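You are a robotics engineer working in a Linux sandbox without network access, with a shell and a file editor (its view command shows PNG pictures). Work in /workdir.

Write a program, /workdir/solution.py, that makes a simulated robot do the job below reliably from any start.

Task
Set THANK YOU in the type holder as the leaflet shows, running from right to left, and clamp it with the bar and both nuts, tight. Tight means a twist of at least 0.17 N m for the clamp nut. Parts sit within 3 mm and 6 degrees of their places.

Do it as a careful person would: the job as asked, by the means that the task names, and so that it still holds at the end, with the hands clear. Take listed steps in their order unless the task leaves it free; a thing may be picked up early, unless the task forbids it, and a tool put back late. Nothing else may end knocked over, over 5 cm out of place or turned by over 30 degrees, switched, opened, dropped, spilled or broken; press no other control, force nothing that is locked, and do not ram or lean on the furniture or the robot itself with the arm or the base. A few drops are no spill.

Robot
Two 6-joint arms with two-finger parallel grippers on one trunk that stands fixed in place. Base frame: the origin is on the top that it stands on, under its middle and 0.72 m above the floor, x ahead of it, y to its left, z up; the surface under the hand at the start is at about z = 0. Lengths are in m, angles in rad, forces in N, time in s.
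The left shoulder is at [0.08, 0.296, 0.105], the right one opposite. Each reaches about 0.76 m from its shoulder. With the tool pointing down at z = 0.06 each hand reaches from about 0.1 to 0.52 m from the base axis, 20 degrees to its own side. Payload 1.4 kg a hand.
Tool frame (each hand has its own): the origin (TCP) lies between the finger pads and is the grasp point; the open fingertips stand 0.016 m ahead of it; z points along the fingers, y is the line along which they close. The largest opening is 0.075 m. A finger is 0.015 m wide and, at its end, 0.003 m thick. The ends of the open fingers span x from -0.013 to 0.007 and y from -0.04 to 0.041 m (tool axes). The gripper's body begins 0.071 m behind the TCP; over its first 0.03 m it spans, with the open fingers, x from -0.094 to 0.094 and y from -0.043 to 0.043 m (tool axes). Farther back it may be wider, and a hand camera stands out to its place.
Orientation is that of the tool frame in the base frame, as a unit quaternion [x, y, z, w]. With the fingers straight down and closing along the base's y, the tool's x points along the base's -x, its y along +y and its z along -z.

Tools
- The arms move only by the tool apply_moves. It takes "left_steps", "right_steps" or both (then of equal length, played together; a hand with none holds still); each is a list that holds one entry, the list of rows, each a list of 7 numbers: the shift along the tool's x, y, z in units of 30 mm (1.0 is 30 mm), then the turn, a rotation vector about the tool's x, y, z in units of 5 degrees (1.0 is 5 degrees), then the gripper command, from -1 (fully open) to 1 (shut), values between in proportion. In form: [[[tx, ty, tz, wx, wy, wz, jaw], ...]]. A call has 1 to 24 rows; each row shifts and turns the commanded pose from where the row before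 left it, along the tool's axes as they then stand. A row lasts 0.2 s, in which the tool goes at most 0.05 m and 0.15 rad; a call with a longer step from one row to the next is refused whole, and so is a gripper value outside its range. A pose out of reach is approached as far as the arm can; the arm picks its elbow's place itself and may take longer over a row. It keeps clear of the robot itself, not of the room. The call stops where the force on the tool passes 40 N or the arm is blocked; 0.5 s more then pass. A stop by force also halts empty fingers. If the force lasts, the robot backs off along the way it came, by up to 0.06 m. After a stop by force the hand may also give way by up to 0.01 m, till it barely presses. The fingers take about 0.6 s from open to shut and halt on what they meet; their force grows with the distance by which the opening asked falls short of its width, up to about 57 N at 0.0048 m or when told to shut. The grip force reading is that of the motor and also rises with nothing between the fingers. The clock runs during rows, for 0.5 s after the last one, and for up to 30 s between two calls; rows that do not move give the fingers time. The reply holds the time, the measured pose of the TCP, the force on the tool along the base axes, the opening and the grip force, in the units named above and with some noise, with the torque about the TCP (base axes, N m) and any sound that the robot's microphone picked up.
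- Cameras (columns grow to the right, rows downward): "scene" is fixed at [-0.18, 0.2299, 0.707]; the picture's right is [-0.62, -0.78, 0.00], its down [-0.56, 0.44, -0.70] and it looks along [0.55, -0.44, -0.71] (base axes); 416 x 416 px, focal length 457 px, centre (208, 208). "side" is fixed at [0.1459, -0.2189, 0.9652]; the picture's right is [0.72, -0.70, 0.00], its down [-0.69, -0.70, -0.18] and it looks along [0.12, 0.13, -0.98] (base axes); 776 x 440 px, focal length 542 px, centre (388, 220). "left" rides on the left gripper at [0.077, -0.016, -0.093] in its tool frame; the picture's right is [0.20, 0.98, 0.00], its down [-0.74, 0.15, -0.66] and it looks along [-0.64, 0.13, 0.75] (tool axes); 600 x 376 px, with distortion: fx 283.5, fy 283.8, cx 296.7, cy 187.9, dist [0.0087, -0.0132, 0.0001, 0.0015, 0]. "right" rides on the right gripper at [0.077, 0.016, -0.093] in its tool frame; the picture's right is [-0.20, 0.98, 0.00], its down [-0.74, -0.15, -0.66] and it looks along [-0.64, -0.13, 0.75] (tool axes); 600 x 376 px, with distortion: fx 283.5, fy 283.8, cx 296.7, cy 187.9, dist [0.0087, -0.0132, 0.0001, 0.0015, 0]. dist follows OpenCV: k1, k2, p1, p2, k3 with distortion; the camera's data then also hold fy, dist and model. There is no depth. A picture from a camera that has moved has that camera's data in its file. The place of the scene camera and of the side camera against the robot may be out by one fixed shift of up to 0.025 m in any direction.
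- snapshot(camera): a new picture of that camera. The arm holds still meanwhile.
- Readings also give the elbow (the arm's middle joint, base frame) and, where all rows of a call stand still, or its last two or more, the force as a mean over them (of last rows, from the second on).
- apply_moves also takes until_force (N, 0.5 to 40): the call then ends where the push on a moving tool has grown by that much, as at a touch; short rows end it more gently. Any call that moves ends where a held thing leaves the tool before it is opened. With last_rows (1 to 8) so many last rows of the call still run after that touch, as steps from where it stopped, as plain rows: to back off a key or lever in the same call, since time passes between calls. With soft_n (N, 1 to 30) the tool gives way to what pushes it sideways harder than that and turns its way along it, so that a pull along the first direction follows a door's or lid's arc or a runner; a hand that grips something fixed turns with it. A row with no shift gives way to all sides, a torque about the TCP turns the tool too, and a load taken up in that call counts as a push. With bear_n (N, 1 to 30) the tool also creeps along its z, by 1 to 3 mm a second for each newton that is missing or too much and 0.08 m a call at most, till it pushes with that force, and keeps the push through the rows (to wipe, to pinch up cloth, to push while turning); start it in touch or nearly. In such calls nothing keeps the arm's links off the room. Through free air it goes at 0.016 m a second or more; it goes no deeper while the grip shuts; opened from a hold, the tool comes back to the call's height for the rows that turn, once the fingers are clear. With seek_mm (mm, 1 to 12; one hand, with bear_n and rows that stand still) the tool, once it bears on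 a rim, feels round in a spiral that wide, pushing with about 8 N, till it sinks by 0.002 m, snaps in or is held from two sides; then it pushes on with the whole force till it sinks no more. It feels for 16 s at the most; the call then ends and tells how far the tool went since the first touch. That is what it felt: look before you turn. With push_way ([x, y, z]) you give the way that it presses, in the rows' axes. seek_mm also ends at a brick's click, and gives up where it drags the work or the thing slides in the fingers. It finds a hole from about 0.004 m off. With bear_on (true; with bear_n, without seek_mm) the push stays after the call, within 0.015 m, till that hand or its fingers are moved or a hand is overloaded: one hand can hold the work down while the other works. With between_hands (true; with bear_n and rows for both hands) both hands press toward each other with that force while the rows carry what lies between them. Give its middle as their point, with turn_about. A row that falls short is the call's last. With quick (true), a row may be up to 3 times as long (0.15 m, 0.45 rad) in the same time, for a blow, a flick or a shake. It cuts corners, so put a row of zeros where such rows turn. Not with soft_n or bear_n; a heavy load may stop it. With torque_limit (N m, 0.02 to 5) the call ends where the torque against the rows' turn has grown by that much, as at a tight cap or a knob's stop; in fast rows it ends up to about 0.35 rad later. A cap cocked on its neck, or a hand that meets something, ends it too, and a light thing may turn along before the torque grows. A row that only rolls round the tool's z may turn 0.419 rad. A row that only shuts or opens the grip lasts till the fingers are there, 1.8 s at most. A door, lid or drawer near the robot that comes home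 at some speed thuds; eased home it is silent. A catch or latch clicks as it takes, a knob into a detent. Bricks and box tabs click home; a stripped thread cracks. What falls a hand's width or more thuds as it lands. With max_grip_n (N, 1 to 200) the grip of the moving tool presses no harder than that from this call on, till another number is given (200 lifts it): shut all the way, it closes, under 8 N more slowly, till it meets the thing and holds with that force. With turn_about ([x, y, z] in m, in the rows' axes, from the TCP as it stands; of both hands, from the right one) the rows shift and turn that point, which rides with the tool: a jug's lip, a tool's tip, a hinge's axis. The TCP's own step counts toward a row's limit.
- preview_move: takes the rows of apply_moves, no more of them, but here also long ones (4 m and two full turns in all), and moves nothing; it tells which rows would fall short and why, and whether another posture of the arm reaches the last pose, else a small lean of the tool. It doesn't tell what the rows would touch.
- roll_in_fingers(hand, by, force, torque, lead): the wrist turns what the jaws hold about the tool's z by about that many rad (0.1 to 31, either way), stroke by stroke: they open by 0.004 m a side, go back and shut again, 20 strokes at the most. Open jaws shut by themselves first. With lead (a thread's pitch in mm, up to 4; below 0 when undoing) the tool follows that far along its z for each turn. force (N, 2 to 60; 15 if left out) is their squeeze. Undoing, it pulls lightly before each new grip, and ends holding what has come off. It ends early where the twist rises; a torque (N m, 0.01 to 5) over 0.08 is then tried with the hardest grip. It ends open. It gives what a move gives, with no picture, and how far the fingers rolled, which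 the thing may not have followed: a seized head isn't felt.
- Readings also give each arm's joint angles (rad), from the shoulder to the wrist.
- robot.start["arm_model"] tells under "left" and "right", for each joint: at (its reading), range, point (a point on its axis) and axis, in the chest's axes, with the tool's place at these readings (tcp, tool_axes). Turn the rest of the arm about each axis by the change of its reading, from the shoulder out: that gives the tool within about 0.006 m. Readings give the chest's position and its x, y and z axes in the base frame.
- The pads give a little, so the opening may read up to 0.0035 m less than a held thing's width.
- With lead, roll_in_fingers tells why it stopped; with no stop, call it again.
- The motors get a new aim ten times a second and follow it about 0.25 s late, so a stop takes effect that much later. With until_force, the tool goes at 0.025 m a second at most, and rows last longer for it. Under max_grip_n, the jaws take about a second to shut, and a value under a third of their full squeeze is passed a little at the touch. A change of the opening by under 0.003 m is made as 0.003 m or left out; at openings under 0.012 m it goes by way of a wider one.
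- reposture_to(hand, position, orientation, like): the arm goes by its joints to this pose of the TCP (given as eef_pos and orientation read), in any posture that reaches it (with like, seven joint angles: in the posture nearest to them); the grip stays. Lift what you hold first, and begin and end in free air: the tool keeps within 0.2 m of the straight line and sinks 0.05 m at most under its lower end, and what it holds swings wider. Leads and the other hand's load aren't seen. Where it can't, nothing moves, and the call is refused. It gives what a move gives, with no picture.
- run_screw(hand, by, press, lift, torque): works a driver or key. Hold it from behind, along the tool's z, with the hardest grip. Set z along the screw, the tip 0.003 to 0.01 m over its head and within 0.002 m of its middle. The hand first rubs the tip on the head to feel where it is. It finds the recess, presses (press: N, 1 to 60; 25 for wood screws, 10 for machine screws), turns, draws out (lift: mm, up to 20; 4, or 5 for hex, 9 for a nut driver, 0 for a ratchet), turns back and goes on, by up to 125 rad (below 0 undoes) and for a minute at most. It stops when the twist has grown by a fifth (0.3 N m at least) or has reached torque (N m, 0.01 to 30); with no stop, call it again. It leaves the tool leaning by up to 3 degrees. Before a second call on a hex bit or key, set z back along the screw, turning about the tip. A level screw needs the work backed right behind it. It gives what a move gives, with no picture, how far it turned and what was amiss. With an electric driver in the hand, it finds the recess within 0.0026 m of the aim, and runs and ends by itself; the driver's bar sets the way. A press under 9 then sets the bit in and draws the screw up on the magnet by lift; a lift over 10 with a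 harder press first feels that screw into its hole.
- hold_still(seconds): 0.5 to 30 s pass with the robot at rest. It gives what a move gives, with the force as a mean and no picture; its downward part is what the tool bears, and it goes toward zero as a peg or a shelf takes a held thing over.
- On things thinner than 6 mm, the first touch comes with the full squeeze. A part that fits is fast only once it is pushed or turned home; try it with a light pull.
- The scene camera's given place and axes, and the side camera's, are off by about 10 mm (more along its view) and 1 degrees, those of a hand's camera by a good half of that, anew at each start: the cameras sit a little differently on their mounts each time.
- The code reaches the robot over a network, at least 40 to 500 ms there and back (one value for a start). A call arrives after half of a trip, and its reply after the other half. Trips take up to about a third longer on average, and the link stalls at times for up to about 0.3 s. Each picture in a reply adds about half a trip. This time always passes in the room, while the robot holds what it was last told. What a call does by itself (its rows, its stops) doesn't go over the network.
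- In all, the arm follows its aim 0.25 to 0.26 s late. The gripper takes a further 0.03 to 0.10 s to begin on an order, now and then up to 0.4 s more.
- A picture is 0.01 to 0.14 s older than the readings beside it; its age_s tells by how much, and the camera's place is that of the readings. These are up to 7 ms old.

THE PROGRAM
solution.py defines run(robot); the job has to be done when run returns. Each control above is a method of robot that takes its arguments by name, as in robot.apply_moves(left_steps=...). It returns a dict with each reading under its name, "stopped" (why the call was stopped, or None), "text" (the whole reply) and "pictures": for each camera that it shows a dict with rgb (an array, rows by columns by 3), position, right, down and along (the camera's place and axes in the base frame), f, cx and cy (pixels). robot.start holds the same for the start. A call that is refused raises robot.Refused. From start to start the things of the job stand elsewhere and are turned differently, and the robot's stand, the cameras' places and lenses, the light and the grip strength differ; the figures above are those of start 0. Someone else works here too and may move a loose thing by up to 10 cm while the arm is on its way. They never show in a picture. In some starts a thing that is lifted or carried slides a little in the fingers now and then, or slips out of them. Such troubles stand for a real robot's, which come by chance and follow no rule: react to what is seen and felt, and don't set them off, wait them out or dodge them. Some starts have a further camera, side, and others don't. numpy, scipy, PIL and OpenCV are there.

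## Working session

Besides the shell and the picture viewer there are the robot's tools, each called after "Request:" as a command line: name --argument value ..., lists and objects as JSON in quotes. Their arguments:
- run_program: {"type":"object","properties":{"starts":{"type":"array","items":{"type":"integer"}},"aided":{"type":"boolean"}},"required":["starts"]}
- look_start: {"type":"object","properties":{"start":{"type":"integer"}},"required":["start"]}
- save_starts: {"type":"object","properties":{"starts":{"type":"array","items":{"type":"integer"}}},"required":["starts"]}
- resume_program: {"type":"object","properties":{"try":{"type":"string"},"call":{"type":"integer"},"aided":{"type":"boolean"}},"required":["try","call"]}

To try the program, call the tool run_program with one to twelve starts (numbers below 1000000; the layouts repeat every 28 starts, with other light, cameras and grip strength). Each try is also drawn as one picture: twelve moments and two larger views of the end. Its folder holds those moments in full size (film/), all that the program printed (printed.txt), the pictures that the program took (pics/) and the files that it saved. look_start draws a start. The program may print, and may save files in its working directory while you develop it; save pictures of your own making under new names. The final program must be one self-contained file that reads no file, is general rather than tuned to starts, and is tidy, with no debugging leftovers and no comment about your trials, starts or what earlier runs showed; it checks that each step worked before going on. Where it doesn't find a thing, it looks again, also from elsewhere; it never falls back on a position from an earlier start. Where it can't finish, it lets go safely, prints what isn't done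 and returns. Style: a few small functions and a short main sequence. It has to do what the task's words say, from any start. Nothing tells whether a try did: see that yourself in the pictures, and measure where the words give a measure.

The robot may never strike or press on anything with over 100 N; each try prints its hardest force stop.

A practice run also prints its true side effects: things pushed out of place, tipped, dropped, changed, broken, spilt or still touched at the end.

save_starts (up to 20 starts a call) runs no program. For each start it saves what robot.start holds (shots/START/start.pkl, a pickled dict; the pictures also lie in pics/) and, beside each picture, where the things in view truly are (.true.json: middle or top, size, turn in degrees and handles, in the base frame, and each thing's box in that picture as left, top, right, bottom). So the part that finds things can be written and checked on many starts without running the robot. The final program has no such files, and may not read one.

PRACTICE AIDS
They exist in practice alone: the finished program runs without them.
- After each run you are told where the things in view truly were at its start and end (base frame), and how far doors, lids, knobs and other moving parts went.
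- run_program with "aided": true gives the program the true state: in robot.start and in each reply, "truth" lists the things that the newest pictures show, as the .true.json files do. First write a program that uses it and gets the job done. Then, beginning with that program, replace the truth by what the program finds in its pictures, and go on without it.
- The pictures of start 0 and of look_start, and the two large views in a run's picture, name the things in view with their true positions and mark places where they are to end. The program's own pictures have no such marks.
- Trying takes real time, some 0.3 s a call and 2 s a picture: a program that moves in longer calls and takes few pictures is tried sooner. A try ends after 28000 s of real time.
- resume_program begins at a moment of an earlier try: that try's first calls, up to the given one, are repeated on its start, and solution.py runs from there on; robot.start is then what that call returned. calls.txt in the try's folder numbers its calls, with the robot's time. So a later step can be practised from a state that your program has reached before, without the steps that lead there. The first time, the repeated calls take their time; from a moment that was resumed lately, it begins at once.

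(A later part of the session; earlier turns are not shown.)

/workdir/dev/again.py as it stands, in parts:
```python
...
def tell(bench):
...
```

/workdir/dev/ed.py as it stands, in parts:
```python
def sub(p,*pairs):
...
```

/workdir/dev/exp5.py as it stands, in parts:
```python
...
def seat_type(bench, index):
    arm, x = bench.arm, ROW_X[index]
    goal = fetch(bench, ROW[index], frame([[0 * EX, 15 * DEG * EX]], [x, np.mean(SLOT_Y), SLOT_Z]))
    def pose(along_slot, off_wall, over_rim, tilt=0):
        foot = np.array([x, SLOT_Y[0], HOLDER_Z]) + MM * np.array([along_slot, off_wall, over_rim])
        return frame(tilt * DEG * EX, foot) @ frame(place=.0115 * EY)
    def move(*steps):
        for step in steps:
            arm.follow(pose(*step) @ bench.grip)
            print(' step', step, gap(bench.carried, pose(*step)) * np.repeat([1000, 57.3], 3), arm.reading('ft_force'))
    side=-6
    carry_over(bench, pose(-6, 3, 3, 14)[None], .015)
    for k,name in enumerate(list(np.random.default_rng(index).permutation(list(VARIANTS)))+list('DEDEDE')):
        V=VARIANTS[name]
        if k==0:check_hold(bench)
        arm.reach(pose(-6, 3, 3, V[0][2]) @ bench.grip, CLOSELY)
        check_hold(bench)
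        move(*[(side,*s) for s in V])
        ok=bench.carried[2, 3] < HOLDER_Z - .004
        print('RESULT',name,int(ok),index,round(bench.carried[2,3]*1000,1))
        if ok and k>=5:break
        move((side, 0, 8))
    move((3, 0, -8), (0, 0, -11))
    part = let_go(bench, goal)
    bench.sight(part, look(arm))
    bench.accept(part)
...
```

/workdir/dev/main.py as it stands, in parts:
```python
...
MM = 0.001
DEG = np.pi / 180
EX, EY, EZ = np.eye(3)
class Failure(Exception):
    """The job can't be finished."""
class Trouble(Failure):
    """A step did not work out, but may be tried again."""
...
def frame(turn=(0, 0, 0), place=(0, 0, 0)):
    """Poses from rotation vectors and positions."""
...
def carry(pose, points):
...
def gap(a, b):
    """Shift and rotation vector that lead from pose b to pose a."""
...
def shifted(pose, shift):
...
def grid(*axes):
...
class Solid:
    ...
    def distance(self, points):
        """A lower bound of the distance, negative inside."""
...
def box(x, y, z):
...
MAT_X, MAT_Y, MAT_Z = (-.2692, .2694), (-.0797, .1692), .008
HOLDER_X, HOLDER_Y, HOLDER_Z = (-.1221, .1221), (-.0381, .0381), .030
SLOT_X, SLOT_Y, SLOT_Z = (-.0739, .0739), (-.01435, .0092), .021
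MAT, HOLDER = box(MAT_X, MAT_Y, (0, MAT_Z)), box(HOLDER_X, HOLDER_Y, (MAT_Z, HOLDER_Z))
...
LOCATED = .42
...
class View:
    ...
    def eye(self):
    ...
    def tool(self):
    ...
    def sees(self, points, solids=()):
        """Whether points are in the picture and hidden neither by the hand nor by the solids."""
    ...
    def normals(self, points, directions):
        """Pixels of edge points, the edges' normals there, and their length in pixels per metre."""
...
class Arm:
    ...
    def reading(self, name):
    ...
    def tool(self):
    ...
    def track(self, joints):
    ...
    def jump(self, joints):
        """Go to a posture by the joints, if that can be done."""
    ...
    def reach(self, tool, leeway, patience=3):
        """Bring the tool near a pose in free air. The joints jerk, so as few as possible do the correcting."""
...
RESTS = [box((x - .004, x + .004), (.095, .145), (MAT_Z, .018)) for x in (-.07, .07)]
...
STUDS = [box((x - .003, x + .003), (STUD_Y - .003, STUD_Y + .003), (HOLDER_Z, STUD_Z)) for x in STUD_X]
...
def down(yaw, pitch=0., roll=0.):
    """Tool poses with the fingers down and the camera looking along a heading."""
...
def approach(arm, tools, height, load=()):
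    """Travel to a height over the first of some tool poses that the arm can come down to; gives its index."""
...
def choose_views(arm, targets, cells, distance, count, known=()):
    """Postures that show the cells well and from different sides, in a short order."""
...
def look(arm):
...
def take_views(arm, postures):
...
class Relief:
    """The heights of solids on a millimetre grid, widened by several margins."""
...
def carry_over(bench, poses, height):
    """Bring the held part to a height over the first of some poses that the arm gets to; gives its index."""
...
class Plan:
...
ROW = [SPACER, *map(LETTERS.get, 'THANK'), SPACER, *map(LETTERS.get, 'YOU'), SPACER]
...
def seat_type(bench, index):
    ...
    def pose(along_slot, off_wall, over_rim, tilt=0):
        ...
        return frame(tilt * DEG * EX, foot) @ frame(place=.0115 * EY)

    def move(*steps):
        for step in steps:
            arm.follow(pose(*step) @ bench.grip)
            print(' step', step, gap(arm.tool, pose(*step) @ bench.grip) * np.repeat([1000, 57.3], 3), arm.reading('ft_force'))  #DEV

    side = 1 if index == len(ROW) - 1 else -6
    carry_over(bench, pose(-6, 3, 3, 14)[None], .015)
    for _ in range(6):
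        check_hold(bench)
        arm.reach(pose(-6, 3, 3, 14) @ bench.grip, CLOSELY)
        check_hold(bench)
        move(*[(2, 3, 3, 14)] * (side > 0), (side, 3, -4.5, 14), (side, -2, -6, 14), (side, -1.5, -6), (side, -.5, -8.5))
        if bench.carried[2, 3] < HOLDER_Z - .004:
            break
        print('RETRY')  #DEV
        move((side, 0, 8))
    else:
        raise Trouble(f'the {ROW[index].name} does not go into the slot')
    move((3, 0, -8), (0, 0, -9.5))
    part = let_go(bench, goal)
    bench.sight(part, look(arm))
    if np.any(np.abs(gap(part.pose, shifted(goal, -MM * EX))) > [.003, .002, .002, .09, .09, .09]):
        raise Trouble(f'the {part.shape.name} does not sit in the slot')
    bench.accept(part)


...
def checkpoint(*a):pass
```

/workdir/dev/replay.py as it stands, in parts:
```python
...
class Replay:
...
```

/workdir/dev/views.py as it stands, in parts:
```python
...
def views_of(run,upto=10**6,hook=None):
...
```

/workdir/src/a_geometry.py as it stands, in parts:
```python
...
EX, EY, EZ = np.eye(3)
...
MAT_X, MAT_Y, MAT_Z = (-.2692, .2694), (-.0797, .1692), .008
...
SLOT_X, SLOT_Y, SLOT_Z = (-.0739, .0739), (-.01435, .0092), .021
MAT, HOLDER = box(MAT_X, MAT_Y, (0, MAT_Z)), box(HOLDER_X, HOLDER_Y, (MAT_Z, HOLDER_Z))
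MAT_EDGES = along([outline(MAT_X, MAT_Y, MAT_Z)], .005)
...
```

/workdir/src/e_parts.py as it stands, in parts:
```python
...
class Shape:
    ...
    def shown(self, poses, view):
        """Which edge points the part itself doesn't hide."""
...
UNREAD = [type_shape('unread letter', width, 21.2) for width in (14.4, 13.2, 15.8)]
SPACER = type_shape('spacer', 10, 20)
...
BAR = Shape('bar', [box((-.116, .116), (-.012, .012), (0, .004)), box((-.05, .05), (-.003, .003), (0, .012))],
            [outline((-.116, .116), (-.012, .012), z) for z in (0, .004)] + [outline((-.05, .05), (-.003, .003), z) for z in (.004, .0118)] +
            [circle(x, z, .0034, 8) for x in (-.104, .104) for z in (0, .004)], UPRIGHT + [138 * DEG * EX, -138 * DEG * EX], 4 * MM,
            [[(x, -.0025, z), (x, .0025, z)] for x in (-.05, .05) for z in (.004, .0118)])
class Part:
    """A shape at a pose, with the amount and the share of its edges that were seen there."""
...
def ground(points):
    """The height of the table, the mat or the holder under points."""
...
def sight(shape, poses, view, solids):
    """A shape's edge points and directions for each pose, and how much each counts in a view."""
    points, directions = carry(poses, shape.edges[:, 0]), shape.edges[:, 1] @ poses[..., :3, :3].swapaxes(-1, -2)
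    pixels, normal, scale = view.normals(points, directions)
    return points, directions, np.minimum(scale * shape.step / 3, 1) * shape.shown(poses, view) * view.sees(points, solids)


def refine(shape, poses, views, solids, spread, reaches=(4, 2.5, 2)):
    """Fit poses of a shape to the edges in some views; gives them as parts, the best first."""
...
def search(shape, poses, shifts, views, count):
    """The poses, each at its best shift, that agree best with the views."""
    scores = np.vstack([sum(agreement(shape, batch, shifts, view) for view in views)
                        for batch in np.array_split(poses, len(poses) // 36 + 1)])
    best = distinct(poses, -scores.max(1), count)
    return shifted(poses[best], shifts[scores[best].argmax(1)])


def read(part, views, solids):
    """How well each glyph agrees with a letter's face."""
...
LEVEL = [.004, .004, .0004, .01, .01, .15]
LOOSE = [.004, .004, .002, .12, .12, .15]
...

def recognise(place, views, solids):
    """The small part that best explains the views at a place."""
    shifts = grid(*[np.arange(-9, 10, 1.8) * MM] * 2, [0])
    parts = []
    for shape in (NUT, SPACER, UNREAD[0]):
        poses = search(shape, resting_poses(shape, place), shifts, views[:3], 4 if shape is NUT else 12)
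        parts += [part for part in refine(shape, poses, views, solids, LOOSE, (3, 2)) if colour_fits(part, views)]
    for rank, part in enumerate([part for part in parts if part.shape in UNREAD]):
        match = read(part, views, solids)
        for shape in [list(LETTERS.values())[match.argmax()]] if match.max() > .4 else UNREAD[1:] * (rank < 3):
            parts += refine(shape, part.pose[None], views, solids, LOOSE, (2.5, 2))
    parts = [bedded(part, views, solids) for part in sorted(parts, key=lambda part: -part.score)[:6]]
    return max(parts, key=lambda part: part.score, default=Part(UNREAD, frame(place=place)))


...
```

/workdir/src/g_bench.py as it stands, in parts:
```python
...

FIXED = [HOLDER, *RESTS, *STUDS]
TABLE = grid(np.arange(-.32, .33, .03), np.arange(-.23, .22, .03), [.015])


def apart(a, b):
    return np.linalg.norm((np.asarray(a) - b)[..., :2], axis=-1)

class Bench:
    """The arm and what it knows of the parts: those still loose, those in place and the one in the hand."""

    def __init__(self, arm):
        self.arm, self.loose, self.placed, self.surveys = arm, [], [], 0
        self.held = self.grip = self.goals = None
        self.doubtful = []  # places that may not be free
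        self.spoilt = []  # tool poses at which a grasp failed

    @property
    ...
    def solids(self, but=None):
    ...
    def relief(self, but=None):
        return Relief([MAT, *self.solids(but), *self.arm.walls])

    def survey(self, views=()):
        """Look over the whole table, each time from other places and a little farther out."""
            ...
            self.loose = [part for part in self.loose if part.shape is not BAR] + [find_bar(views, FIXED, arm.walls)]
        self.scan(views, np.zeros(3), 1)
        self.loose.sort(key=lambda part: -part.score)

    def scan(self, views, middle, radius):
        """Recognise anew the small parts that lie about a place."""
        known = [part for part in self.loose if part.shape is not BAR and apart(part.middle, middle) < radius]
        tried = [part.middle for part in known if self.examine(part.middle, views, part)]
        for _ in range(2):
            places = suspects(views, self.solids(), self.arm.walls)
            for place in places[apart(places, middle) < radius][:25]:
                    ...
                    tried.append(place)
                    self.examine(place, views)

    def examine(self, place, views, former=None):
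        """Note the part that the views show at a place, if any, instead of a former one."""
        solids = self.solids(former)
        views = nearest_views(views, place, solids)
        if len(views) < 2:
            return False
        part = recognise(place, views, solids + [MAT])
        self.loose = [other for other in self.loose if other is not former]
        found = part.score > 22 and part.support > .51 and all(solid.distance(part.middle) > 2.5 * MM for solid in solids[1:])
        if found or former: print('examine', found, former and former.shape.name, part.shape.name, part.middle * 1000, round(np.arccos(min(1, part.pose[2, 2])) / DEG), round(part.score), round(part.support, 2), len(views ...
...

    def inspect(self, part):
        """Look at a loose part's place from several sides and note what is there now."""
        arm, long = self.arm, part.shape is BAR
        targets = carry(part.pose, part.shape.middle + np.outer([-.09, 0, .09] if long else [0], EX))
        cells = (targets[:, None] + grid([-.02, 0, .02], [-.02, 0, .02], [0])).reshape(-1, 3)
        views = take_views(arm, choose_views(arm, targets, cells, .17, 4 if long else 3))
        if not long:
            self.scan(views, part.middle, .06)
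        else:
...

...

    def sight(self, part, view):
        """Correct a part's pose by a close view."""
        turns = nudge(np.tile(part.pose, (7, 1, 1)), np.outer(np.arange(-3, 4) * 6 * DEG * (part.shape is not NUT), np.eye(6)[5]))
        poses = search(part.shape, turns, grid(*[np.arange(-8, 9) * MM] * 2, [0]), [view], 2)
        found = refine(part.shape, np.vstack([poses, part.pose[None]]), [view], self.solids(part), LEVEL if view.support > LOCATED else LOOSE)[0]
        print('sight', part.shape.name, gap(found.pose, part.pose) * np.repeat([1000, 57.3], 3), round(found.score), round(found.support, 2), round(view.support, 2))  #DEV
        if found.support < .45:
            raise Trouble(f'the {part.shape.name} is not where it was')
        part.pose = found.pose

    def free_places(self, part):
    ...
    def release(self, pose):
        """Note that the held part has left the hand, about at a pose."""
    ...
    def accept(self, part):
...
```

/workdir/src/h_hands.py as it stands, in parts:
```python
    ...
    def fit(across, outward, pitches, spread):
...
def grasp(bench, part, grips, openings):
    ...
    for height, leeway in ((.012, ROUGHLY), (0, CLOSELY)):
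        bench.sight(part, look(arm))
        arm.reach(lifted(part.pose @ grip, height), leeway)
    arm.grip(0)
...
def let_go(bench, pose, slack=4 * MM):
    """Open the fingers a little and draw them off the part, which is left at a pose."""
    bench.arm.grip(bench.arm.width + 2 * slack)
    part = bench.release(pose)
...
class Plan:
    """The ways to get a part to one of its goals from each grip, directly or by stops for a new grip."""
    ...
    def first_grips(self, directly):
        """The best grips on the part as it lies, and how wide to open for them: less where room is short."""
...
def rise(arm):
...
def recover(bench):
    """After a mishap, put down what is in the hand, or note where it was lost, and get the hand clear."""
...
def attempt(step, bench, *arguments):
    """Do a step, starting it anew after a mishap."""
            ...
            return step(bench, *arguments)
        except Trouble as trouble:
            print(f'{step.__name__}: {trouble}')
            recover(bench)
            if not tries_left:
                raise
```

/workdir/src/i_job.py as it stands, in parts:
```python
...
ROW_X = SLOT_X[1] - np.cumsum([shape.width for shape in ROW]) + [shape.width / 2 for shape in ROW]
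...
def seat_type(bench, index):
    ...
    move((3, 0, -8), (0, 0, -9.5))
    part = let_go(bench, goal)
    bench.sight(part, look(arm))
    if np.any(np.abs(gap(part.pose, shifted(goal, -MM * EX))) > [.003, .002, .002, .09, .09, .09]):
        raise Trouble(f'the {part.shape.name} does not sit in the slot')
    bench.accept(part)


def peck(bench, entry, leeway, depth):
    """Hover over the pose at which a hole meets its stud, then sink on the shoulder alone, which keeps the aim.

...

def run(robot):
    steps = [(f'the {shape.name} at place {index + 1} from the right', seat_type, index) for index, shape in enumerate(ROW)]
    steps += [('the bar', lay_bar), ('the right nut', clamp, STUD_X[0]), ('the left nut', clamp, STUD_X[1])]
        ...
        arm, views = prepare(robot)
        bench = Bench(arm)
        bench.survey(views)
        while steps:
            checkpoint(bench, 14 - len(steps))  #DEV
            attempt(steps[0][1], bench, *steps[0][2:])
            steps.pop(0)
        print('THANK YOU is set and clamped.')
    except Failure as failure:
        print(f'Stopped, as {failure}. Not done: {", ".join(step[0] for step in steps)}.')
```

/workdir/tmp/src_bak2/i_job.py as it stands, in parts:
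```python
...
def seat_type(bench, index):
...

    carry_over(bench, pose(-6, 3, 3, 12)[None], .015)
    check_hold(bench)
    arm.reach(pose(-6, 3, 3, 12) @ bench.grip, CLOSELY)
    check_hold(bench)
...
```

View /workdir/tmp/a.png

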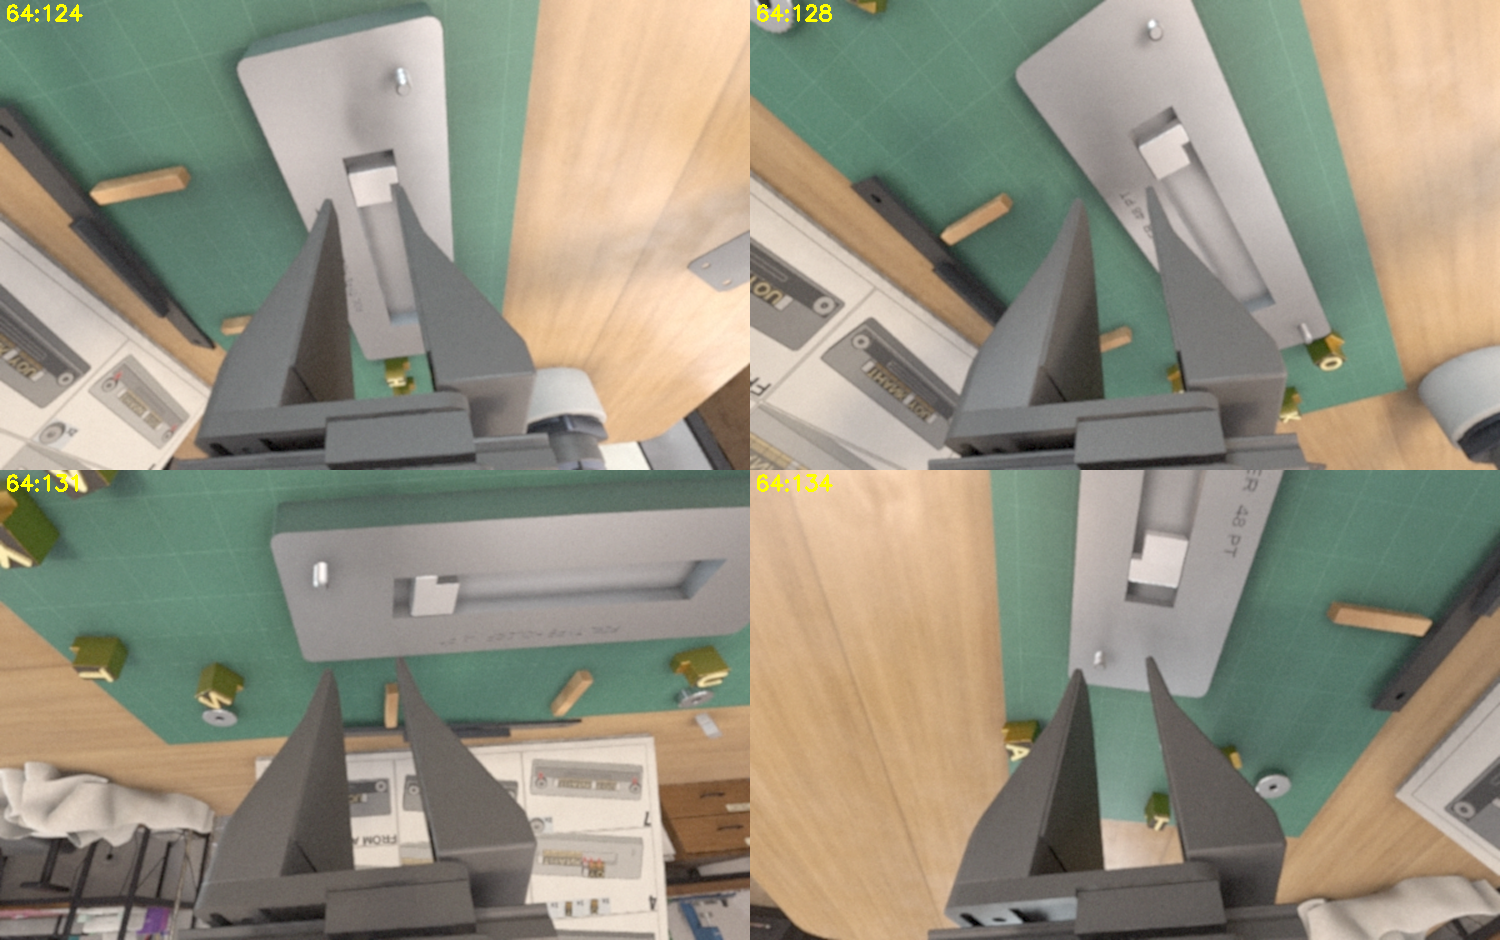

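```bash
cd /workdir/dev; cat > z1.py <<'E'
from views import *
np.set_printoptions(suppress=True,linewidth=200,precision=1)
run,a,b=sys.argv[1],int(sys.argv[2]),int(sys.argv[3])
arm,V=views_of(run,a)
R=Replay(run)
for n in range(a+1,b+1):
    name,kw,r=R.L[n]
    if isinstance(r,dict) and 'right_joint angles' in r and name!='preview_move':
        arm.reply=r;arm.track(np.delete(arm.reading('joint angles'),2))
        print(n,name,arm.tool[:3,3]*1000,arm.tool[:3,2]*57.3,arm.tool[:3,0].round(2)*10,arm.width*1000,arm.reading('ft_force'),[k for k in r if 'sound' in k or 'thud' in k],r['stopped'])
E
OMP_NUM_THREADS=1 timeout 550 python3 z1.py 032_start64 113 124
```

```text
115 apply_moves [65.8 -4.2 60.6] [ -4.1  13.  -55.6] [10.   0.3 -0.7] 16.9 [0.7 0.7 3.2] [] None
116 apply_moves [67.4 -7.1 59.3] [ -3.8  13.6 -55.5] [10.   0.3 -0.6] 16.9 [5.2 4.6 2.2] [] None
117 apply_moves [67.5 -0.4 57.1] [ -3.8  -0.4 -57.2] [10.   0.1 -0.7] 16.9 [-6.  -5.1 -2.2] [] None
118 apply_moves [67.5  0.4 54.6] [ -3.9  -0.5 -57.2] [10.   0.1 -0.7] 16.9 [ 0.2 -1.   3.3] [] None
119 apply_moves [71.   0.7 54.7] [ -5.   -0.7 -57.1] [10.   0.2 -0.9] 16.9 [-8.2 -1.7 -2.4] [] None
120 apply_moves [69.9  0.3 51.6] [ -4.7  -0.5 -57.1] [10.   0.1 -0.8] 16.9 [1.4 0.6 2.9] [] None
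121 apply_moves [71.4 -0.2 51.4] [ -4.2  -0.7 -57.1] [10.   0.1 -0.7] 24.8 [-1.  -1.9  1.5] [] None
122 reposture_to [71.5 -0.1 51.8] [ -4.2  -0.7 -57.1] [10.   0.1 -0.7] 24.8 [ 0.  -1.   0.3] [] None
123 apply_moves [71.4  0.2 77.9] [ -4.3  -0.9 -57.1] [10.   0.1 -0.7] 24.8 [ 0.8  0.1 -3.8] [] None
```

```bash
cd /workdir; cp -r src tmp/src_bak4; cat dev/ed.py; cd dev; python3 - <<'E'
from ed import *
sub('i_job', """    carry_over(bench, pose(-6, 3, 3, 14)[None], .015)""", """    carry_over(bench, pose(-6, 3, 3, 12)[None], .015)""",
"""arm.reach(pose(-6, 3, 3, 14) @""","""arm.reach(pose(-6, 3, 3, 12) @""",
"""move(*[(2, 3, 3, 14)] * (side > 0), (side, 3, -4.5, 14), (side, -2, -6, 14), (side, -1.5, -6), (side, -.5, -8.5))""",
"""move(*[(2, 3, 3, 12)] * (side > 0), (side, 3, -4, 12), (side, -7, -5, 10), (side, -7, -6, -2), (side, -4, -9, -1))""",
"""move((3, 0, -8), (0, 0, -9.5))""","""move((3, 0, -8), (0, 0, -11))""")
E
grep -n "sight" /workdir/runs/033*/out.txt | awk -F'[][]' '{print $0}' | grep -B0 -E "sight" | wc -l; for d in /workdir/runs/033*; do grep -A1 -E "step \(0, 0, -11\)" $d/out.txt | grep -v '^--' | cut -c1-120; done
```

```text
def sub(p,*pairs):
    p='/workdir/src/'+p;s=open(p).read()
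    for a,b in zip(pairs[::2],pairs[1::2]):
        assert a in s,(p,a[:60]);s=s.replace(a,b)
    open(p,'w').write(s)
def cut(p,a,b,new=''):
    p='/workdir/src/'+p;s=open(p).read();i=s.index(a);j=s.index(b,i) if b else len(s)
    open(p,'w').write(s[:i]+new+s[j:])
108
[157]  step (0, 0, -11) [0.03 1.33 3.98 0.5  0.02 0.26] [-4.5 -5.  -0.6]
[161] sight spacer [-1.86  0.35 -0.38 -0.05 -0.17 -0.3 ] 22 0.78 0.61
[250]  step (0, 0, -11) [0.35 0.47 1.27 0.11 0.02 0.16] [0.5 2.3 4.1]
[254] sight T [ 0.07 -0.18 -0.13  0.18 -0.38  1.65] 27 0.65 0.62
[335]  step (0, 0, -11) [-0.45  1.03  1.52  0.07 -0.18  0.13] [ 0.  -2.   2.7]
[339] sight H [ 0.12  0.32 -0.17  0.13 -0.11  0.56] 37 0.71 0.67
[416]  step (0, 0, -11) [-1.48  0.21  3.1   0.16  0.84 -0.17] [5.2 2.8 3.5]
[420] sight A [-0.16  0.06 -0.06 -0.01  0.29 -1.39] 35 0.71 0.68
[500]  step (0, 0, -11) [ 1.04 -0.33  3.17  0.15 -0.29  0.17] [-1.  -1.4  4.2]
[504] sight N [ 0.01 -0.18 -0.01 -0.04  0.09  2.08] 38 0.7 0.66
[578]  step (0, 0, -11) [ 0.87  0.29  1.26  0.06  0.14 -0.09] [ 1.2 -1.   5.1]
[582] sight K [-0.35  0.21 -0.14  0.18 -0.03 -0.1 ] 34 0.7 0.65
[696]  step (0, 0, -11) [-0.88  0.36  1.05  0.17 -0.   -0.  ] [ 0.6 -1.3  4.5]
[700] sight spacer [-0.12 -0.05 -0.11  0.12  0.04  0.14] 10 0.57 0.67
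[777]  step (0, 0, -11) [-0.67 -0.15  1.56  0.17  0.28  0.09] [-3.  -4.4 -0.5]
[781] sight Y [-1.23  0.26  0.1  -0.05  0.25 -0.47] 35 0.76 0.62
[151]  step (0, 0, -11) [-1.17  0.45  0.99 -0.    0.09  0.1 ] [1.7 0.  3.6]
[155] sight spacer [-1.21 -0.25 -0.28 -0.15 -0.21 -1.08] 20 0.71 0.65
[239]  step (0, 0, -11) [-0.47 -0.    2.5   0.24  0.23  0.04] [-7.6 -1.  -0.8]
[243] sight T [-0.53  0.22 -0.12  0.15  0.17 -1.6 ] 34 0.76 0.61
[326]  step (0, 0, -11) [-0.64 -0.11  0.78  0.13 -0.02  0.08] [-5.  -4.1  0.6]
[330] sight H [-0.11  0.23 -0.29  0.38 -0.19  0.13] 33 0.65 0.67
[412]  step (0, 0, -11) [-0.44  0.17  1.88  0.26  0.21  0.04] [ 0.2 -0.1  4.9]
[416] sight A [-0.16 -0.26  0.05  0.    0.15 -0.93] 36 0.7 0.66
[503]  step (0, 0, -11) [-0.31 -0.67  0.92 -0.05  0.22  0.1 ] [-0.1 -2.8  2.8]
[507] sight N [ 0.07 -0.15 -0.09 -0.06  0.08  1.17] 29 0.62 0.65
[587]  step (0, 0, -11) [-0.21 -0.55  1.25 -0.16  0.02 -0.08] [ 0.4 -0.1  4. ]
[591] sight K [-0.26  0.23 -0.28  0.19 -0.17 -0.49] 31 0.67 0.64
[727]  step (0, 0, -11) [-1.26 -0.6  -0.04  0.04  0.53 -0.23] [-0.1 -2.   4. ]
[731] sight spacer [ 0.13  0.23 -0.08  0.16  0.07  0.52] 12 0.62 0.67
[807]  step (0, 0, -11) [-0.93 -0.21  0.55  0.15  0.03  0.26] [ 0.2 -1.4  5. ]
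[811] sight Y [-0.1  -0.02 -0.2   0.15 -0.48 -0.1 ] 28 0.65 0.67
[149]  step (0, 0, -11) [-0.84  0.39  2.3   0.26  0.07  0.33] [5.5 3.2 3.6]
[153] sight spacer [-1.41 -0.49 -0.14 -0.12 -0.17  0.87] 20 0.72 0.57
[296]  step (0, 0, -11) [ 0.7  -0.58  1.51 -0.01  0.09  0.3 ] [-0.3 -0.2  4.3]
[300] sight T [ 0.45 -0.6   0.03  0.07 -0.05  0.41] 30 0.7 0.6
[379]  step (0, 0, -11) [-0.04  0.08  1.63  0.12  0.09  0.09] [ 0.2 -0.2  2.6]
[383] sight H [ 0.18 -0.44  0.07 -0.37 -0.06  0.17] 37 0.71 0.58
[467]  step (0, 0, -11) [ 0.05 -1.14  1.44 -0.05  0.17  0.23] [ 1.6 -2.1  4.4]
[471] sight A [-0.36 -0.26  0.11 -0.32  0.15 -0.91] 30 0.68 0.57
[583]  step (0, 0, -11) [-0.1  -0.63  1.75  0.19  0.08 -0.19] [-3.3 -6.1  1.4]
[587] sight N [-0.19 -0.37  0.11 -0.14  0.09 -0.34] 37 0.69 0.51
[662]  step (0, 0, -11) [-0.43  0.12  2.1   0.13  0.04 -0.  ] [ 0.5 -1.7  3.3]
[666] sight K [-0.19 -0.48  0.09 -0.29  0.01 -0.24] 30 0.65 0.51
[785]  step (0, 0, -11) [-0.31 -0.04  1.48  0.15  0.06 -0.19] [-5.  -5.7  0.4]
[789] sight spacer [-0.24 -0.12 -0.04  0.14  0.06 -0.82] 8 0.54 0.52
[866]  step (0, 0, -11) [-1.14 -0.07  1.02 -0.03  0.08  0.06] [0.4 0.  3.6]
[870] sight Y [ 0.07 -0.44  0.16 -0.02  0.05  1.49] 27 0.66 0.51
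[141]  step (0, 0, -11) [-0.96  0.5   1.22 -0.03  0.18  0.18] [ 1.7 -0.5  3.2]
[145] sight spacer [ 0.27 -0.46 -0.09  0.3  -0.16 -0.82] 14 0.6 0.62
[221]  step (0, 0, -11) [-0.33  0.42  1.25 -0.03 -0.11  0.2 ] [0.9 0.5 4.2]
[225] sight T [-1.13  0.3   0.09  0.    0.23 -0.02] 25 0.64 0.49
[305]  step (0, 0, -11) [-0.63  0.66  2.15  0.15  0.13  0.03] [ 0.8 -0.9  3.3]
[309] sight H [ 0.3  -0.27  0.06 -0.25 -0.11  0.94] 33 0.66 0.56
[389]  step (0, 0, -11) [-0.62 -0.02  1.12  0.15  0.43 -0.3 ] [3.9 0.3 7.3]
[393] sight A [-0.36 -0.27  0.04 -0.21  0.06 -1.63] 33 0.69 0.55
[474]  step (0, 0, -11) [0.16 0.35 1.82 0.01 0.21 0.16] [0.7 0.4 3.7]
[478] sight N [-0.66 -0.43  0.15  0.03  0.2   1.06] 37 0.69 0.51
[557]  step (0, 0, -11) [-0.42  0.22  1.35  0.3   0.04  0.06] [ 0.  -1.1  3.4]
[561] sight K [-0.05 -0.39  0.08 -0.16 -0.1   0.29] 34 0.7 0.56
[634]  step (0, 0, -11) [-0.34 -0.03  0.65  0.12  0.17  0.21] [ 0.9 -0.7  3.2]
[638] sight spacer [ 0.11 -0.6  -0.08  0.22  0.03 -1.08] 8 0.55 0.57
[716]  step (0, 0, -11) [-0.7  -0.31  1.08  0.14  0.06  0.1 ] [-3.9 -7.1  0. ]
[720] sight Y [-1.25  0.28  0.16 -0.11  0.02 -0.26] 28 0.68 0.44Traceback (most recent call last):
  File "<stdin>", line 2, in <module>
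  File "/workdir/dev/ed.py", line 2, in sub
    p='/workdir/src/'+p;s=open(p).read()
                          ~~~~^^^
FileNotFoundError: [Errno 2] No such file or directory: '/workdir/src/i_job'
```

```bash
cd /workdir; grep -h "examine False" runs/03[23]*/out.txt | cut -c1-110 | head -40; echo; grep -h "examine True" runs/033*/out.txt | awk '{print $(NF-2), $(NF-1), $NF, $4, $5}' | sort -n | head -30
```

```text
[169] examine False H unread letter [-141.34   13.8    16.43] 118 -10 0.25 3
[704] examine False Y spacer [235.33 -56.39  11.56] 91 -6 0.28 3
[981] examine False spacer spacer [230.43 152.63  18.12] 178 2 0.36 3
[1056] examine False spacer spacer [232.18 151.25  17.86] 111 -9 0.3 3
[1150] examine False spacer spacer [230.8  152.95  16.21] 178 5 0.4 3
[1239] examine False spacer spacer [-56.51 -41.86  39.73] 172 21 0.47 3
[1239] examine False spacer spacer [-107.19  -32.83   18.2 ] 176 15 0.77 3
[1304] examine False spacer spacer [-186.72  250.07   14.11] 91 13 0.4 4
[1315] examine False spacer spacer [230.49 152.45  18.29] 178 -5 0.32 3
[186] examine False spacer unread letter [282.6   53.67   6.85] 98 0 0.35 4
[392] examine False spacer spacer [-294.52  200.28   10.86] 5 24 0.47 4
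[310] examine False H spacer [-171.2    18.     12.39] 86 -24 0.17 3

37 0.53 4 None unread
42 0.65 2 unread letter
44 0.52 4 None spacer
44 0.58 3 unread letter
51 0.61 2 Y Y
53 0.6 4 None spacer
55 0.86 2 nut nut
57 0.65 3 unread letter
57 0.77 4 None nut
59 0.63 2 Y Y
60 0.65 3 None spacer
62 0.64 3 spacer spacer
65 0.69 4 None nut
67 0.82 4 None nut
68 0.67 3 spacer spacer
68 0.69 4 None spacer
68 0.7 4 None spacer
69 0.73 3 nut nut
70 0.7 3 spacer spacer
71 0.69 3 spacer spacer
73 0.65 2 O O
75 0.56 3 N N
76 0.63 2 None H
77 0.65 4 None spacer
77 0.68 4 None spacer
78 0.7 3 spacer spacer
78 0.7 3 spacer spacer
79 0.7 3 spacer spacer
80 0.66 2 K K
80 0.73 4 None spacer
```

```bash
cd /workdir/dev; python3 - <<'E'
from ed import *
sub('i_job.py', """    carry_over(bench, pose(-6, 3, 3, 14)[None], .015)""", """    carry_over(bench, pose(-6, 3, 3, 12)[None], .015)""",
"""arm.reach(pose(-6, 3, 3, 14) @""","""arm.reach(pose(-6, 3, 3, 12) @""",
"""move(*[(2, 3, 3, 14)] * (side > 0), (side, 3, -4.5, 14), (side, -2, -6, 14), (side, -1.5, -6), (side, -.5, -8.5))""",
"""move(*[(2, 3, 3, 12)] * (side > 0), (side, 3, -4, 12), (side, -7, -5, 10), (side, -7, -6, -2), (side, -4, -9, -1))""",
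"""move((3, 0, -8), (0, 0, -9.5))""","""move((3, 0, -8), (0, 0, -11))""",
"""    part = let_go(bench, goal)
    bench.sight(part, look(arm))
    if np.any(np.abs(gap(part.pose, shifted(goal, -MM * EX))) > [.003, .002, .002, .09, .09, .09]):
        raise Trouble(f'the {part.shape.name} does not sit in the slot')
    bench.accept(part)
""","""    part = let_go(bench, goal)

    def sits(views):
        return bench.sight(part, views) and np.all(np.abs(gap(part.pose, pose(-1, 0, -9))) < [.003, .002, .002, .09, .09, .09])

    if not (sits([look(arm)]) or sits(bench.close_views(part))):
        raise Trouble(f'the {part.shape.name} does not sit in the slot')
    bench.accept(part)
""")
sub('g_bench.py',"""    def inspect(self, part):
        \"\"\"Look at a loose part's place from several sides and note what is there now.\"\"\"
        arm, long = self.arm, part.shape is BAR
        targets = carry(part.pose, part.shape.middle + np.outer([-.09, 0, .09] if long else [0], EX))
        cells = (targets[:, None] + grid([-.02, 0, .02], [-.02, 0, .02], [0])).reshape(-1, 3)
        views = take_views(arm, choose_views(arm, targets, cells, .17, 4 if long else 3))
        if not long:
""","""    def close_views(self, part):
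        \"\"\"Views of a part's place from several sides.\"\"\"
        long = part.shape is BAR
        targets = carry(part.pose, part.shape.middle + np.outer([-.09, 0, .09] if long else [0], EX))
        cells = (targets[:, None] + grid([-.02, 0, .02], [-.02, 0, .02], [0])).reshape(-1, 3)
        return take_views(self.arm, choose_views(self.arm, targets, cells, .17, 3 + long))

    def inspect(self, part):
        \"\"\"Look at a loose part's place and note what is there now.\"\"\"
        views = self.close_views(part)
        if part.shape is not BAR:
""",
"""    def sight(self, part, view):
        \"\"\"Correct a part's pose by a close view.\"\"\"
""","""    def sight(self, part, views):
        \"\"\"Whether close views show a part about where it should be; if so, its pose is corrected.\"\"\"
""",
"""* 2, [0]), [view], 2)
        found = refine(part.shape, np.vstack([poses, part.pose[None]]), [view], self.solids(part), LEVEL if view.support > LOCATED else LOOSE)[0]
""","""* 2, [0]), views, 2)
        spread = LEVEL if views[0].support > LOCATED else LOOSE
        found = refine(part.shape, np.vstack([poses, part.pose[None]]), views, self.solids(part), spread)[0]
""","round(view.support, 2))  #DEV","round(views[0].support, 2))  #DEV",
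"""        if found.support < .45:
            raise Trouble(f'the {part.shape.name} is not where it was')
        part.pose = found.pose
""","""        if found.support > .45:
            part.pose = found.pose
        return found.support > .45
""",
"""FIXED = [HOLDER, *RESTS, *STUDS]
""","""FIXED = [HOLDER, *RESTS, *STUDS]
SLOTTED = [box(SLOT_X, SLOT_Y, (0, SLOT_Z)), *[box(HOLDER_X, y, (0, HOLDER_Z)) for y in zip(HOLDER_Y, SLOT_Y)],
           *[box(x, HOLDER_Y, (0, HOLDER_Z)) for x in zip(HOLDER_X, SLOT_X)]]
ON_HOLDER = grid(np.linspace(-.105, .105, 7), [-.018, .018], [HOLDER_Z + .005])
""",
"Relief([MAT, *self.solids(but), *self.arm.walls])","Relief([MAT, *SLOTTED, *self.solids(but)[1:], *self.arm.walls])",
"""                    self.examine(place, views)

""","""                    self.examine(place, views)
        if lost or radius == np.inf and self.surveys > 1:
            for place in ON_HOLDER[apart(ON_HOLDER, middle) < radius]:
                self.examine(place, views)

""",
"""        tried = [part.middle for part in known if self.examine(part.middle, views, part)]
""","""        tried = [part.middle for part in known if self.examine(part.middle, views, part)]
        lost = len(tried) < len(known)
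""","self.scan(views, np.zeros(3), 1)","self.scan(views, np.zeros(3), np.inf)",
'''"""Recognise anew the small parts that lie about a place."""''','''"""Recognise anew the small parts that lie about a place. Missing ones are sought on the holder too."""''',
"""        part = recognise(place, views, solids + [MAT])
""","""        span = 18 if ground(place) > MAT_Z else 9
        shifts = grid(*[np.arange(-span, span + 1, 1.8) * MM] * 2, [0])
        shifts = shifts[vacant(place + shifts, solids) | ~shifts.round(4).any(1)]
        part = recognise(place, shifts, views, solids + [MAT])
""",
" and all(solid.distance(part.middle) > 2.5 * MM for solid in solids[1:])"," and vacant(part.middle, solids)",
"""class Bench:
""","""def vacant(points, solids):
    return np.all([solid.distance(points) > 2.5 * MM for solid in solids if solid is not HOLDER], 0)


class Bench:
""")
sub('e_parts.py','''def recognise(place, views, solids):
    """The small part that best explains the views at a place."""
    shifts = grid(*[np.arange(-9, 10, 1.8) * MM] * 2, [0])
''','''def recognise(place, shifts, views, solids):
    """The small part that best explains the views at some shifts from a place."""
''','len(poses) // 36 + 1','len(poses) * len(shifts) // 4400 + 1',"Part(UNREAD, frame","Part(SPACER, frame")
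sub('h_hands.py',"""        bench.sight(part, look(arm))
""","""        if not bench.sight(part, [look(arm)]):
            raise Trouble(f'the {part.shape.name} is not where it was')
""",'''    """Open the fingers a little and draw them off the part, which is left at a pose."""
''','''    """Relax the arm, open the fingers a little and draw them off the part, which is left at a pose."""
    bench.arm.jump(bench.arm.joints)
''')
E
python3 build.py none
cat > z2.py <<'E'
from views import *
import time
np.set_printoptions(suppress=True,linewidth=200,precision=1)
arm,V=views_of('032_start64',166)
for calls in ([128,131,134],[138,141,145],[149,152,155]):
    b=M.Bench(arm);b.loose=[M.Part(M.SPACER,M.frame(place=[M.ROW_X[0],-.0026,.021]))]
    t=time.time();b.scan([V[c] for c in calls],b.loose[0].middle,.06);print(time.time()-t);tell(b)
p=M.Plan(b,b.loose[0],M.frame([[0 * M.EX, 15 * M.DEG * M.EX]], [M.ROW_X[0], np.mean(M.SLOT_Y), M.SLOT_Z]))
g,o=p.first_grips(True);print(o,(b.loose[0].pose@g[0])[:3]*1000)
b=M.Bench(arm);S=[v for c,v in V.items() if c<=65]
for place in M.ON_HOLDER:
    t=time.time();b.examine(place,S,M.Part(M.SPACER,np.eye(4)));print(round(time.time()-t,1))
E
OMP_NUM_THREADS=1 timeout 550 python3 z2.py
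```

```text
1810 lines
examine True spacer spacer [54.8 -3.  25.1] 90 46 0.72 3
15.264839887619019
spacer [54.8 -3.  25.1] 90 46 0.72
examine True spacer spacer [54.6 -2.9 25.1] 90 43 0.69 3
13.501716375350952
spacer [54.6 -2.9 25.1] 90 43 0.69
examine True spacer spacer [54.8 -3.  25.1] 90 41 0.68 3
13.549339532852173
spacer [54.8 -3.  25.1] 90 41 0.68
plan spacer 144 23.4 [inf 7.9] tool z [-0.   0.2 -1. ] [15.3  0.4 10. ]
[0. 0.] [[   9.8 -999.9   -4.4   54.8]
 [-984.7  -10.4  174.2   -2.6]
 [-174.3    2.7 -984.7   40.4]]
examine False spacer spacer [-118.6  -25.9   39.3] 171 -7 0.3 4
2.1
examine False spacer spacer [-118.3    6.3   36.4] 173 -1 0.33 4
2.0
examine True spacer spacer [-64.5  -2.6  25.2] 90 30 0.56 4
5.8
examine False spacer spacer [-62.3  -0.3  25.3] 90 20 0.51 4
6.0
examine False spacer spacer [-36.1 -33.3  30. ] 172 0 0.35 4
5.7
examine False spacer spacer [-36.3  25.8  29.1] 90 0 0.35 4
5.8
examine False spacer nut [  3.6 -25.2  25. ] 0 0 0.0 4
5.6
examine False spacer spacer [15.2 18.2 25.5] 90 2 0.41 4
5.4
examine False spacer nut [ 20.6 -25.2  25. ] 0 0 0.0 4
5.4
examine False spacer spacer [16.7 18.6 25.6] 92 0 0.35 4
5.4
examine False spacer spacer [64.3 -2.6 25.3] 90 18 0.47 4
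5.5
examine False spacer spacer [61.9  0.1 25.2] 100 9 0.56 4
5.5
examine False spacer spacer [116.8 -26.6  39.8] 177 8 0.4 4
1.9
examine False spacer spacer [116.7   5.8  39.7] 177 -2 0.33 4
1.9
```

```bash
cd /workdir/dev; python3 - <<'E'
from ed import *
sub('e_parts.py','''    """A shape's edge points and directions for each pose, and how much each counts in a view."""
''','''    """A shape's edge points and directions for each pose, and how much each counts in a view. The slot's edges don't."""
''','''    pixels, normal, scale = view.normals(points, directions)
    return points, directions, np.minimum(scale * shape.step / 3, 1) * shape.shown(poses, view) * view.sees(points, solids)
''','''    own = (np.abs(SLOT.distance(points * (1 - EZ))) > 1.5 * MM) | (points[..., 2] > HOLDER_Z + 2.5 * MM)
    length = np.minimum(view.normals(points, directions)[2] * shape.step / 3, 1)
    return points, directions, length * own * shape.shown(poses, view) * view.sees(points, solids)
''')
sub('a_geometry.py',"MAT, HOLDER = box(MAT_X, MAT_Y, (0, MAT_Z)), box(HOLDER_X, HOLDER_Y, (MAT_Z, HOLDER_Z))","MAT, HOLDER, SLOT = box(MAT_X, MAT_Y, (0, MAT_Z)), box(HOLDER_X, HOLDER_Y, (MAT_Z, HOLDER_Z)), box(SLOT_X, SLOT_Y, (-1, 1))")
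E
python3 build.py none;OMP_NUM_THREADS=1 timeout 550 python3 z2.py | grep -v '^[0-9.]*$'
```

```text
1811 lines
examine True spacer spacer [54.8 -3.2 25.4] 90 25 0.66 3
spacer [54.8 -3.2 25.4] 90 25 0.66
examine True spacer spacer [54.6 -3.  25.1] 90 23 0.64 3
spacer [54.6 -3.  25.1] 90 23 0.64
examine True spacer spacer [54.8 -3.2 25.3] 90 26 0.62 3
spacer [54.8 -3.2 25.3] 90 26 0.62
plan spacer 144 23.2 [inf 7.7] tool z [-0.   0.2 -1. ] [15.3  0.4 10. ]
[0. 0. 0.] [[    5.8 -1000.     -3.2    54.8]
 [ -984.7    -6.3   174.     -2.8]
 [ -174.1     2.1  -984.7    40.6]]
examine False spacer spacer [-118.6  -25.9   39.3] 171 -7 0.3 4
examine False spacer spacer [-118.3    6.3   36.4] 173 -1 0.33 4
examine False spacer spacer [-64.1  -2.4  25.2] 88 12 0.49 4
examine False spacer nut [-61.  -0.  25.] 0 0 0.0 4
examine False spacer spacer [-36.1 -33.3  30. ] 172 0 0.35 4
examine False spacer spacer [-36.3  25.8  29.1] 90 0 0.35 4
examine False spacer nut [  3.6 -25.2  25. ] 0 0 0.0 4
examine False spacer spacer [15.2 18.2 25.5] 90 2 0.41 4
examine False spacer nut [ 20.6 -25.2  25. ] 0 0 0.0 4
examine False spacer spacer [16.2 18.3 25.5] 92 3 0.51 4
examine False spacer spacer [61.  -3.6 26. ] 90 0 0.0 4
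examine False spacer spacer [61.1 -0.2 27. ] 104 5 0.42 4
examine False spacer spacer [116.8 -26.6  39.8] 177 8 0.4 4
examine False spacer spacer [116.7   5.8  39.7] 177 -2 0.33 4
```

```bash
cd /workdir/dev; python3 - <<'E'
from ed import *
sub('e_parts.py','''(points[..., 2] > HOLDER_Z + 2.5 * MM)
''','''(points[..., 2] > HOLDER_Z + 2.5 * MM) | (HOLDER not in solids)
''')
sub('g_bench.py',"part.score > 22 and","part.score > (15 if ground(part.middle) == SLOT_Z else 22) and")
E
python3 build.py none
cat > z3.py <<'E'
from views import *
np.set_printoptions(suppress=True,linewidth=200,precision=1)
for run in sys.argv[1:]:
    arm,V=views_of(run)
    L=open(f'/workdir/runs/{run}/out.txt').read().split('\n')
    b=M.Bench(arm)
    for i,l in enumerate([L[k+1] for k in range(len(L)) if 'step (0, 0, -' in L[k]]):
        c=int(l[1:l.index(']')]);p=M.Part(M.ROW[i],M.frame(place=[M.ROW_X[i],np.mean(M.SLOT_Y),.021]))
        print(l[-14:],end=' | ');b.sight(p,[V[c]]);b.placed.append(p)
E
(OMP_NUM_THREADS=1 timeout 550 python3 z3.py 033_start64 033_start61 > ../tmp/o1 &  OMP_NUM_THREADS=1 timeout 550 python3 z3.py 032_start34 032_start48 > ../tmp/o2; wait); cat ../tmp/o1 ../tmp/o2
```

```text
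1811 lines
2] 14 0.6 0.62 | sight spacer [ 0.9 -0.7  0.   0.1  0.2 -0.7] 14 0.67 0.62
] 25 0.64 0.49 | sight T [-1.2  0.4  0.1 -0.   0.2 -0.3] 24 0.66 0.49
] 33 0.66 0.56 | sight H [ 0.2 -0.  -0.1 -0.1 -0.2  1.1] 34 0.74 0.56
] 33 0.69 0.55 | sight A [-0.4 -0.   0.   0.   0.1 -1.8] 29 0.69 0.55
] 37 0.69 0.51 | sight N [-0.7 -0.3  0.1  0.   0.3  1.2] 33 0.68 0.51
9] 34 0.7 0.56 | sight K [-0.1 -0.1 -0.1 -0.  -0.1  0.5] 32 0.72 0.56
8] 8 0.55 0.57 | sight spacer [ 0.1 -0.8 -0.   0.1  0.  -1.7] 9 0.61 0.57
] 28 0.68 0.44 | sight Y [-1.2  0.4  0.2  0.   0.  -0.1] 28 0.71 0.44
] 20 0.72 0.57 | sight spacer [-1.5 -0.4 -0.1 -0.  -0.2  1. ] 18 0.77 0.57
41] 30 0.7 0.6 | sight T [ 0.4 -0.6  0.   0.   0.   0.2] 25 0.68 0.6
] 37 0.71 0.58 | sight H [ 0.2 -0.2 -0.  -0.1 -0.1  0.2] 34 0.71 0.58
] 30 0.68 0.57 | sight A [-0.3  0.1  0.1  0.   0.2 -0.6] 27 0.69 0.57
] 37 0.69 0.51 | sight N [-0.2  0.  -0.  -0.1  0.1 -0.6] 32 0.67 0.51
] 30 0.65 0.51 | sight K [-0.3 -0.1 -0.1 -0.   0.   0.3] 26 0.63 0.51
2] 8 0.54 0.52 | sight spacer [-0.2 -0.3 -0.   0.   0.  -0.9] 7 0.54 0.52
] 27 0.66 0.51 | sight Y [ 0.  -0.3  0.1  0.1  0.1  1.6] 24 0.65 0.51
] 10 0.56 0.73 | sight spacer [-0.7 -0.  -0.1 -0.  -0.  -1. ] 8 0.56 0.73
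] 26 0.68 0.76 | sight T [ 0.1  0.  -0.   0.1 -0.1  0.1] 25 0.68 0.76
] 42 0.74 0.67 | sight H [ 0.   0.2 -0.1 -0.1 -0.2 -1.5] 41 0.76 0.68
] 38 0.74 0.73 | sight A [-1.1  0.1 -0.1  0.4  0.   0. ] 36 0.76 0.73
] 37 0.69 0.71 | sight N [ 0.1 -0.1 -0.   0.   0.   0.7] 33 0.69 0.71
] 38 0.74 0.71 | sight K [-0.3  0.3 -0.1  0.1 -0.1  0.9] 34 0.72 0.71
] 14 0.68 0.71 | sight spacer [-0.3 -0.6 -0.1  0.2 -0.  -0.9] 13 0.71 0.7
] 33 0.72 0.66 | sight Y [-1.3  0.2  0.2  0.1  0.2 -0.3] 31 0.72 0.66
] 35 0.71 0.71 | sight O [-0.4  0.3 -0.2  0.3 -0.2  2.1] 33 0.73 0.71
] 36 0.71 0.72 | sight U [-0.7 -0.1 -0.2  0.2 -0.1  1. ] 34 0.72 0.72
] 14 0.72 0.71 | sight spacer [-0.1 -0.2 -0.   0.1  0.  -0.7] 13 0.74 0.71
] 16 0.62 0.55 | sight spacer [ 0.6 -0.5  0.   0.2  0.1  0.4] 15 0.68 0.55
] 24 0.62 0.55 | sight T [ 0.1 -0.1 -0.1  0.1 -0.3  1.6] 20 0.61 0.55
 ] 41 0.73 0.6 | sight H [ 0.3 -0.2 -0.1  0.2 -0.   0.3] 36 0.72 0.6
] 31 0.67 0.56 | sight A [-0.3 -0.2 -0.1  0.1  0.1 -1.9] 28 0.67 0.56
] 39 0.71 0.59 | sight N [-0.1 -0.2  0.   0.2  0.2  0.2] 33 0.68 0.59
] 41 0.76 0.59 | sight K [-0.2 -0.   0.1  0.  -0.  -0.9] 37 0.75 0.59
6] 5 0.47 0.58 | sight spacer [ 9.5  0.3 -0.   0.   0.   1.4] 5 0.63 0.58
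] 22 0.61 0.53 | sight Y [-1.2  0.3 -0.  -0.   0.1 -1.6] 19 0.59 0.53
] 34 0.67 0.61 | sight O [-0.   0.2 -0.1  0.4 -0.1 -1.1] 33 0.69 0.61
] 32 0.65 0.62 | sight U [-0.3  0.3 -0.1  0.2  0.   1.7] 30 0.66 0.62
81] 6 0.5 0.59 | sight spacer [-0.1 -0.2 -0.   0.   0.  -0.5] 7 0.56 0.59
```

```bash
cd /workdir/dev; python3 - <<'E'
from ed import *
sub('g_bench.py',"""        spread = LEVEL if views[0].support > LOCATED else LOOSE
        found = refine(part.shape, np.vstack([poses, part.pose[None]]), views, self.solids(part), spread)[0]
""","""        solids, spread = self.solids(part), LEVEL if views[0].support > LOCATED else LOOSE
        fits = refine(part.shape, np.vstack([poses, part.pose[None]]), views, solids, spread)
        found = max(fits, key=lambda fit: (vacant(fit.middle, solids), fit.score))
""")
sub('i_job.py',"""def run(robot):
""",'''def retire(arm):
    """Take the open hand well away from the work."""
    with contextlib.suppress(Trouble):
        rise(arm)
        approach(arm, shifted(down(np.array([90, 45, 135]) * DEG), [.1, -.05, .16]), 0)


def run(robot):
''',"""        bench = Bench(arm)
        bench.survey(views)
        while steps:
            checkpoint(bench, 14 - len(steps))  #DEV
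            attempt(steps[0][1], bench, *steps[0][2:])
            steps.pop(0)
""","""        bench = Bench(arm)
        try:
            attempt(Bench.survey, bench, views)
            while steps:
                checkpoint(bench, 14 - len(steps))  #DEV
                attempt(steps[0][1], bench, *steps[0][2:])
                steps.pop(0)
        finally:
            retire(arm)
""")
sub('h_hands.py',"""        except Trouble as trouble:
            print(f'{step.__name__}: {trouble}')
            recover(bench)
            if not tries_left:
                raise
""","""        except (Trouble, ValueError, IndexError) as trouble:
            print(f'{step.__name__}: {trouble}')
            if not isinstance(trouble, Trouble): import traceback; print(traceback.format_exc())  #DEV
            recover(bench)
            if not tries_left:
                raise Failure(trouble) from trouble
""")
E
python3 build.py main; cd ..
```

```text
1822 lines
```

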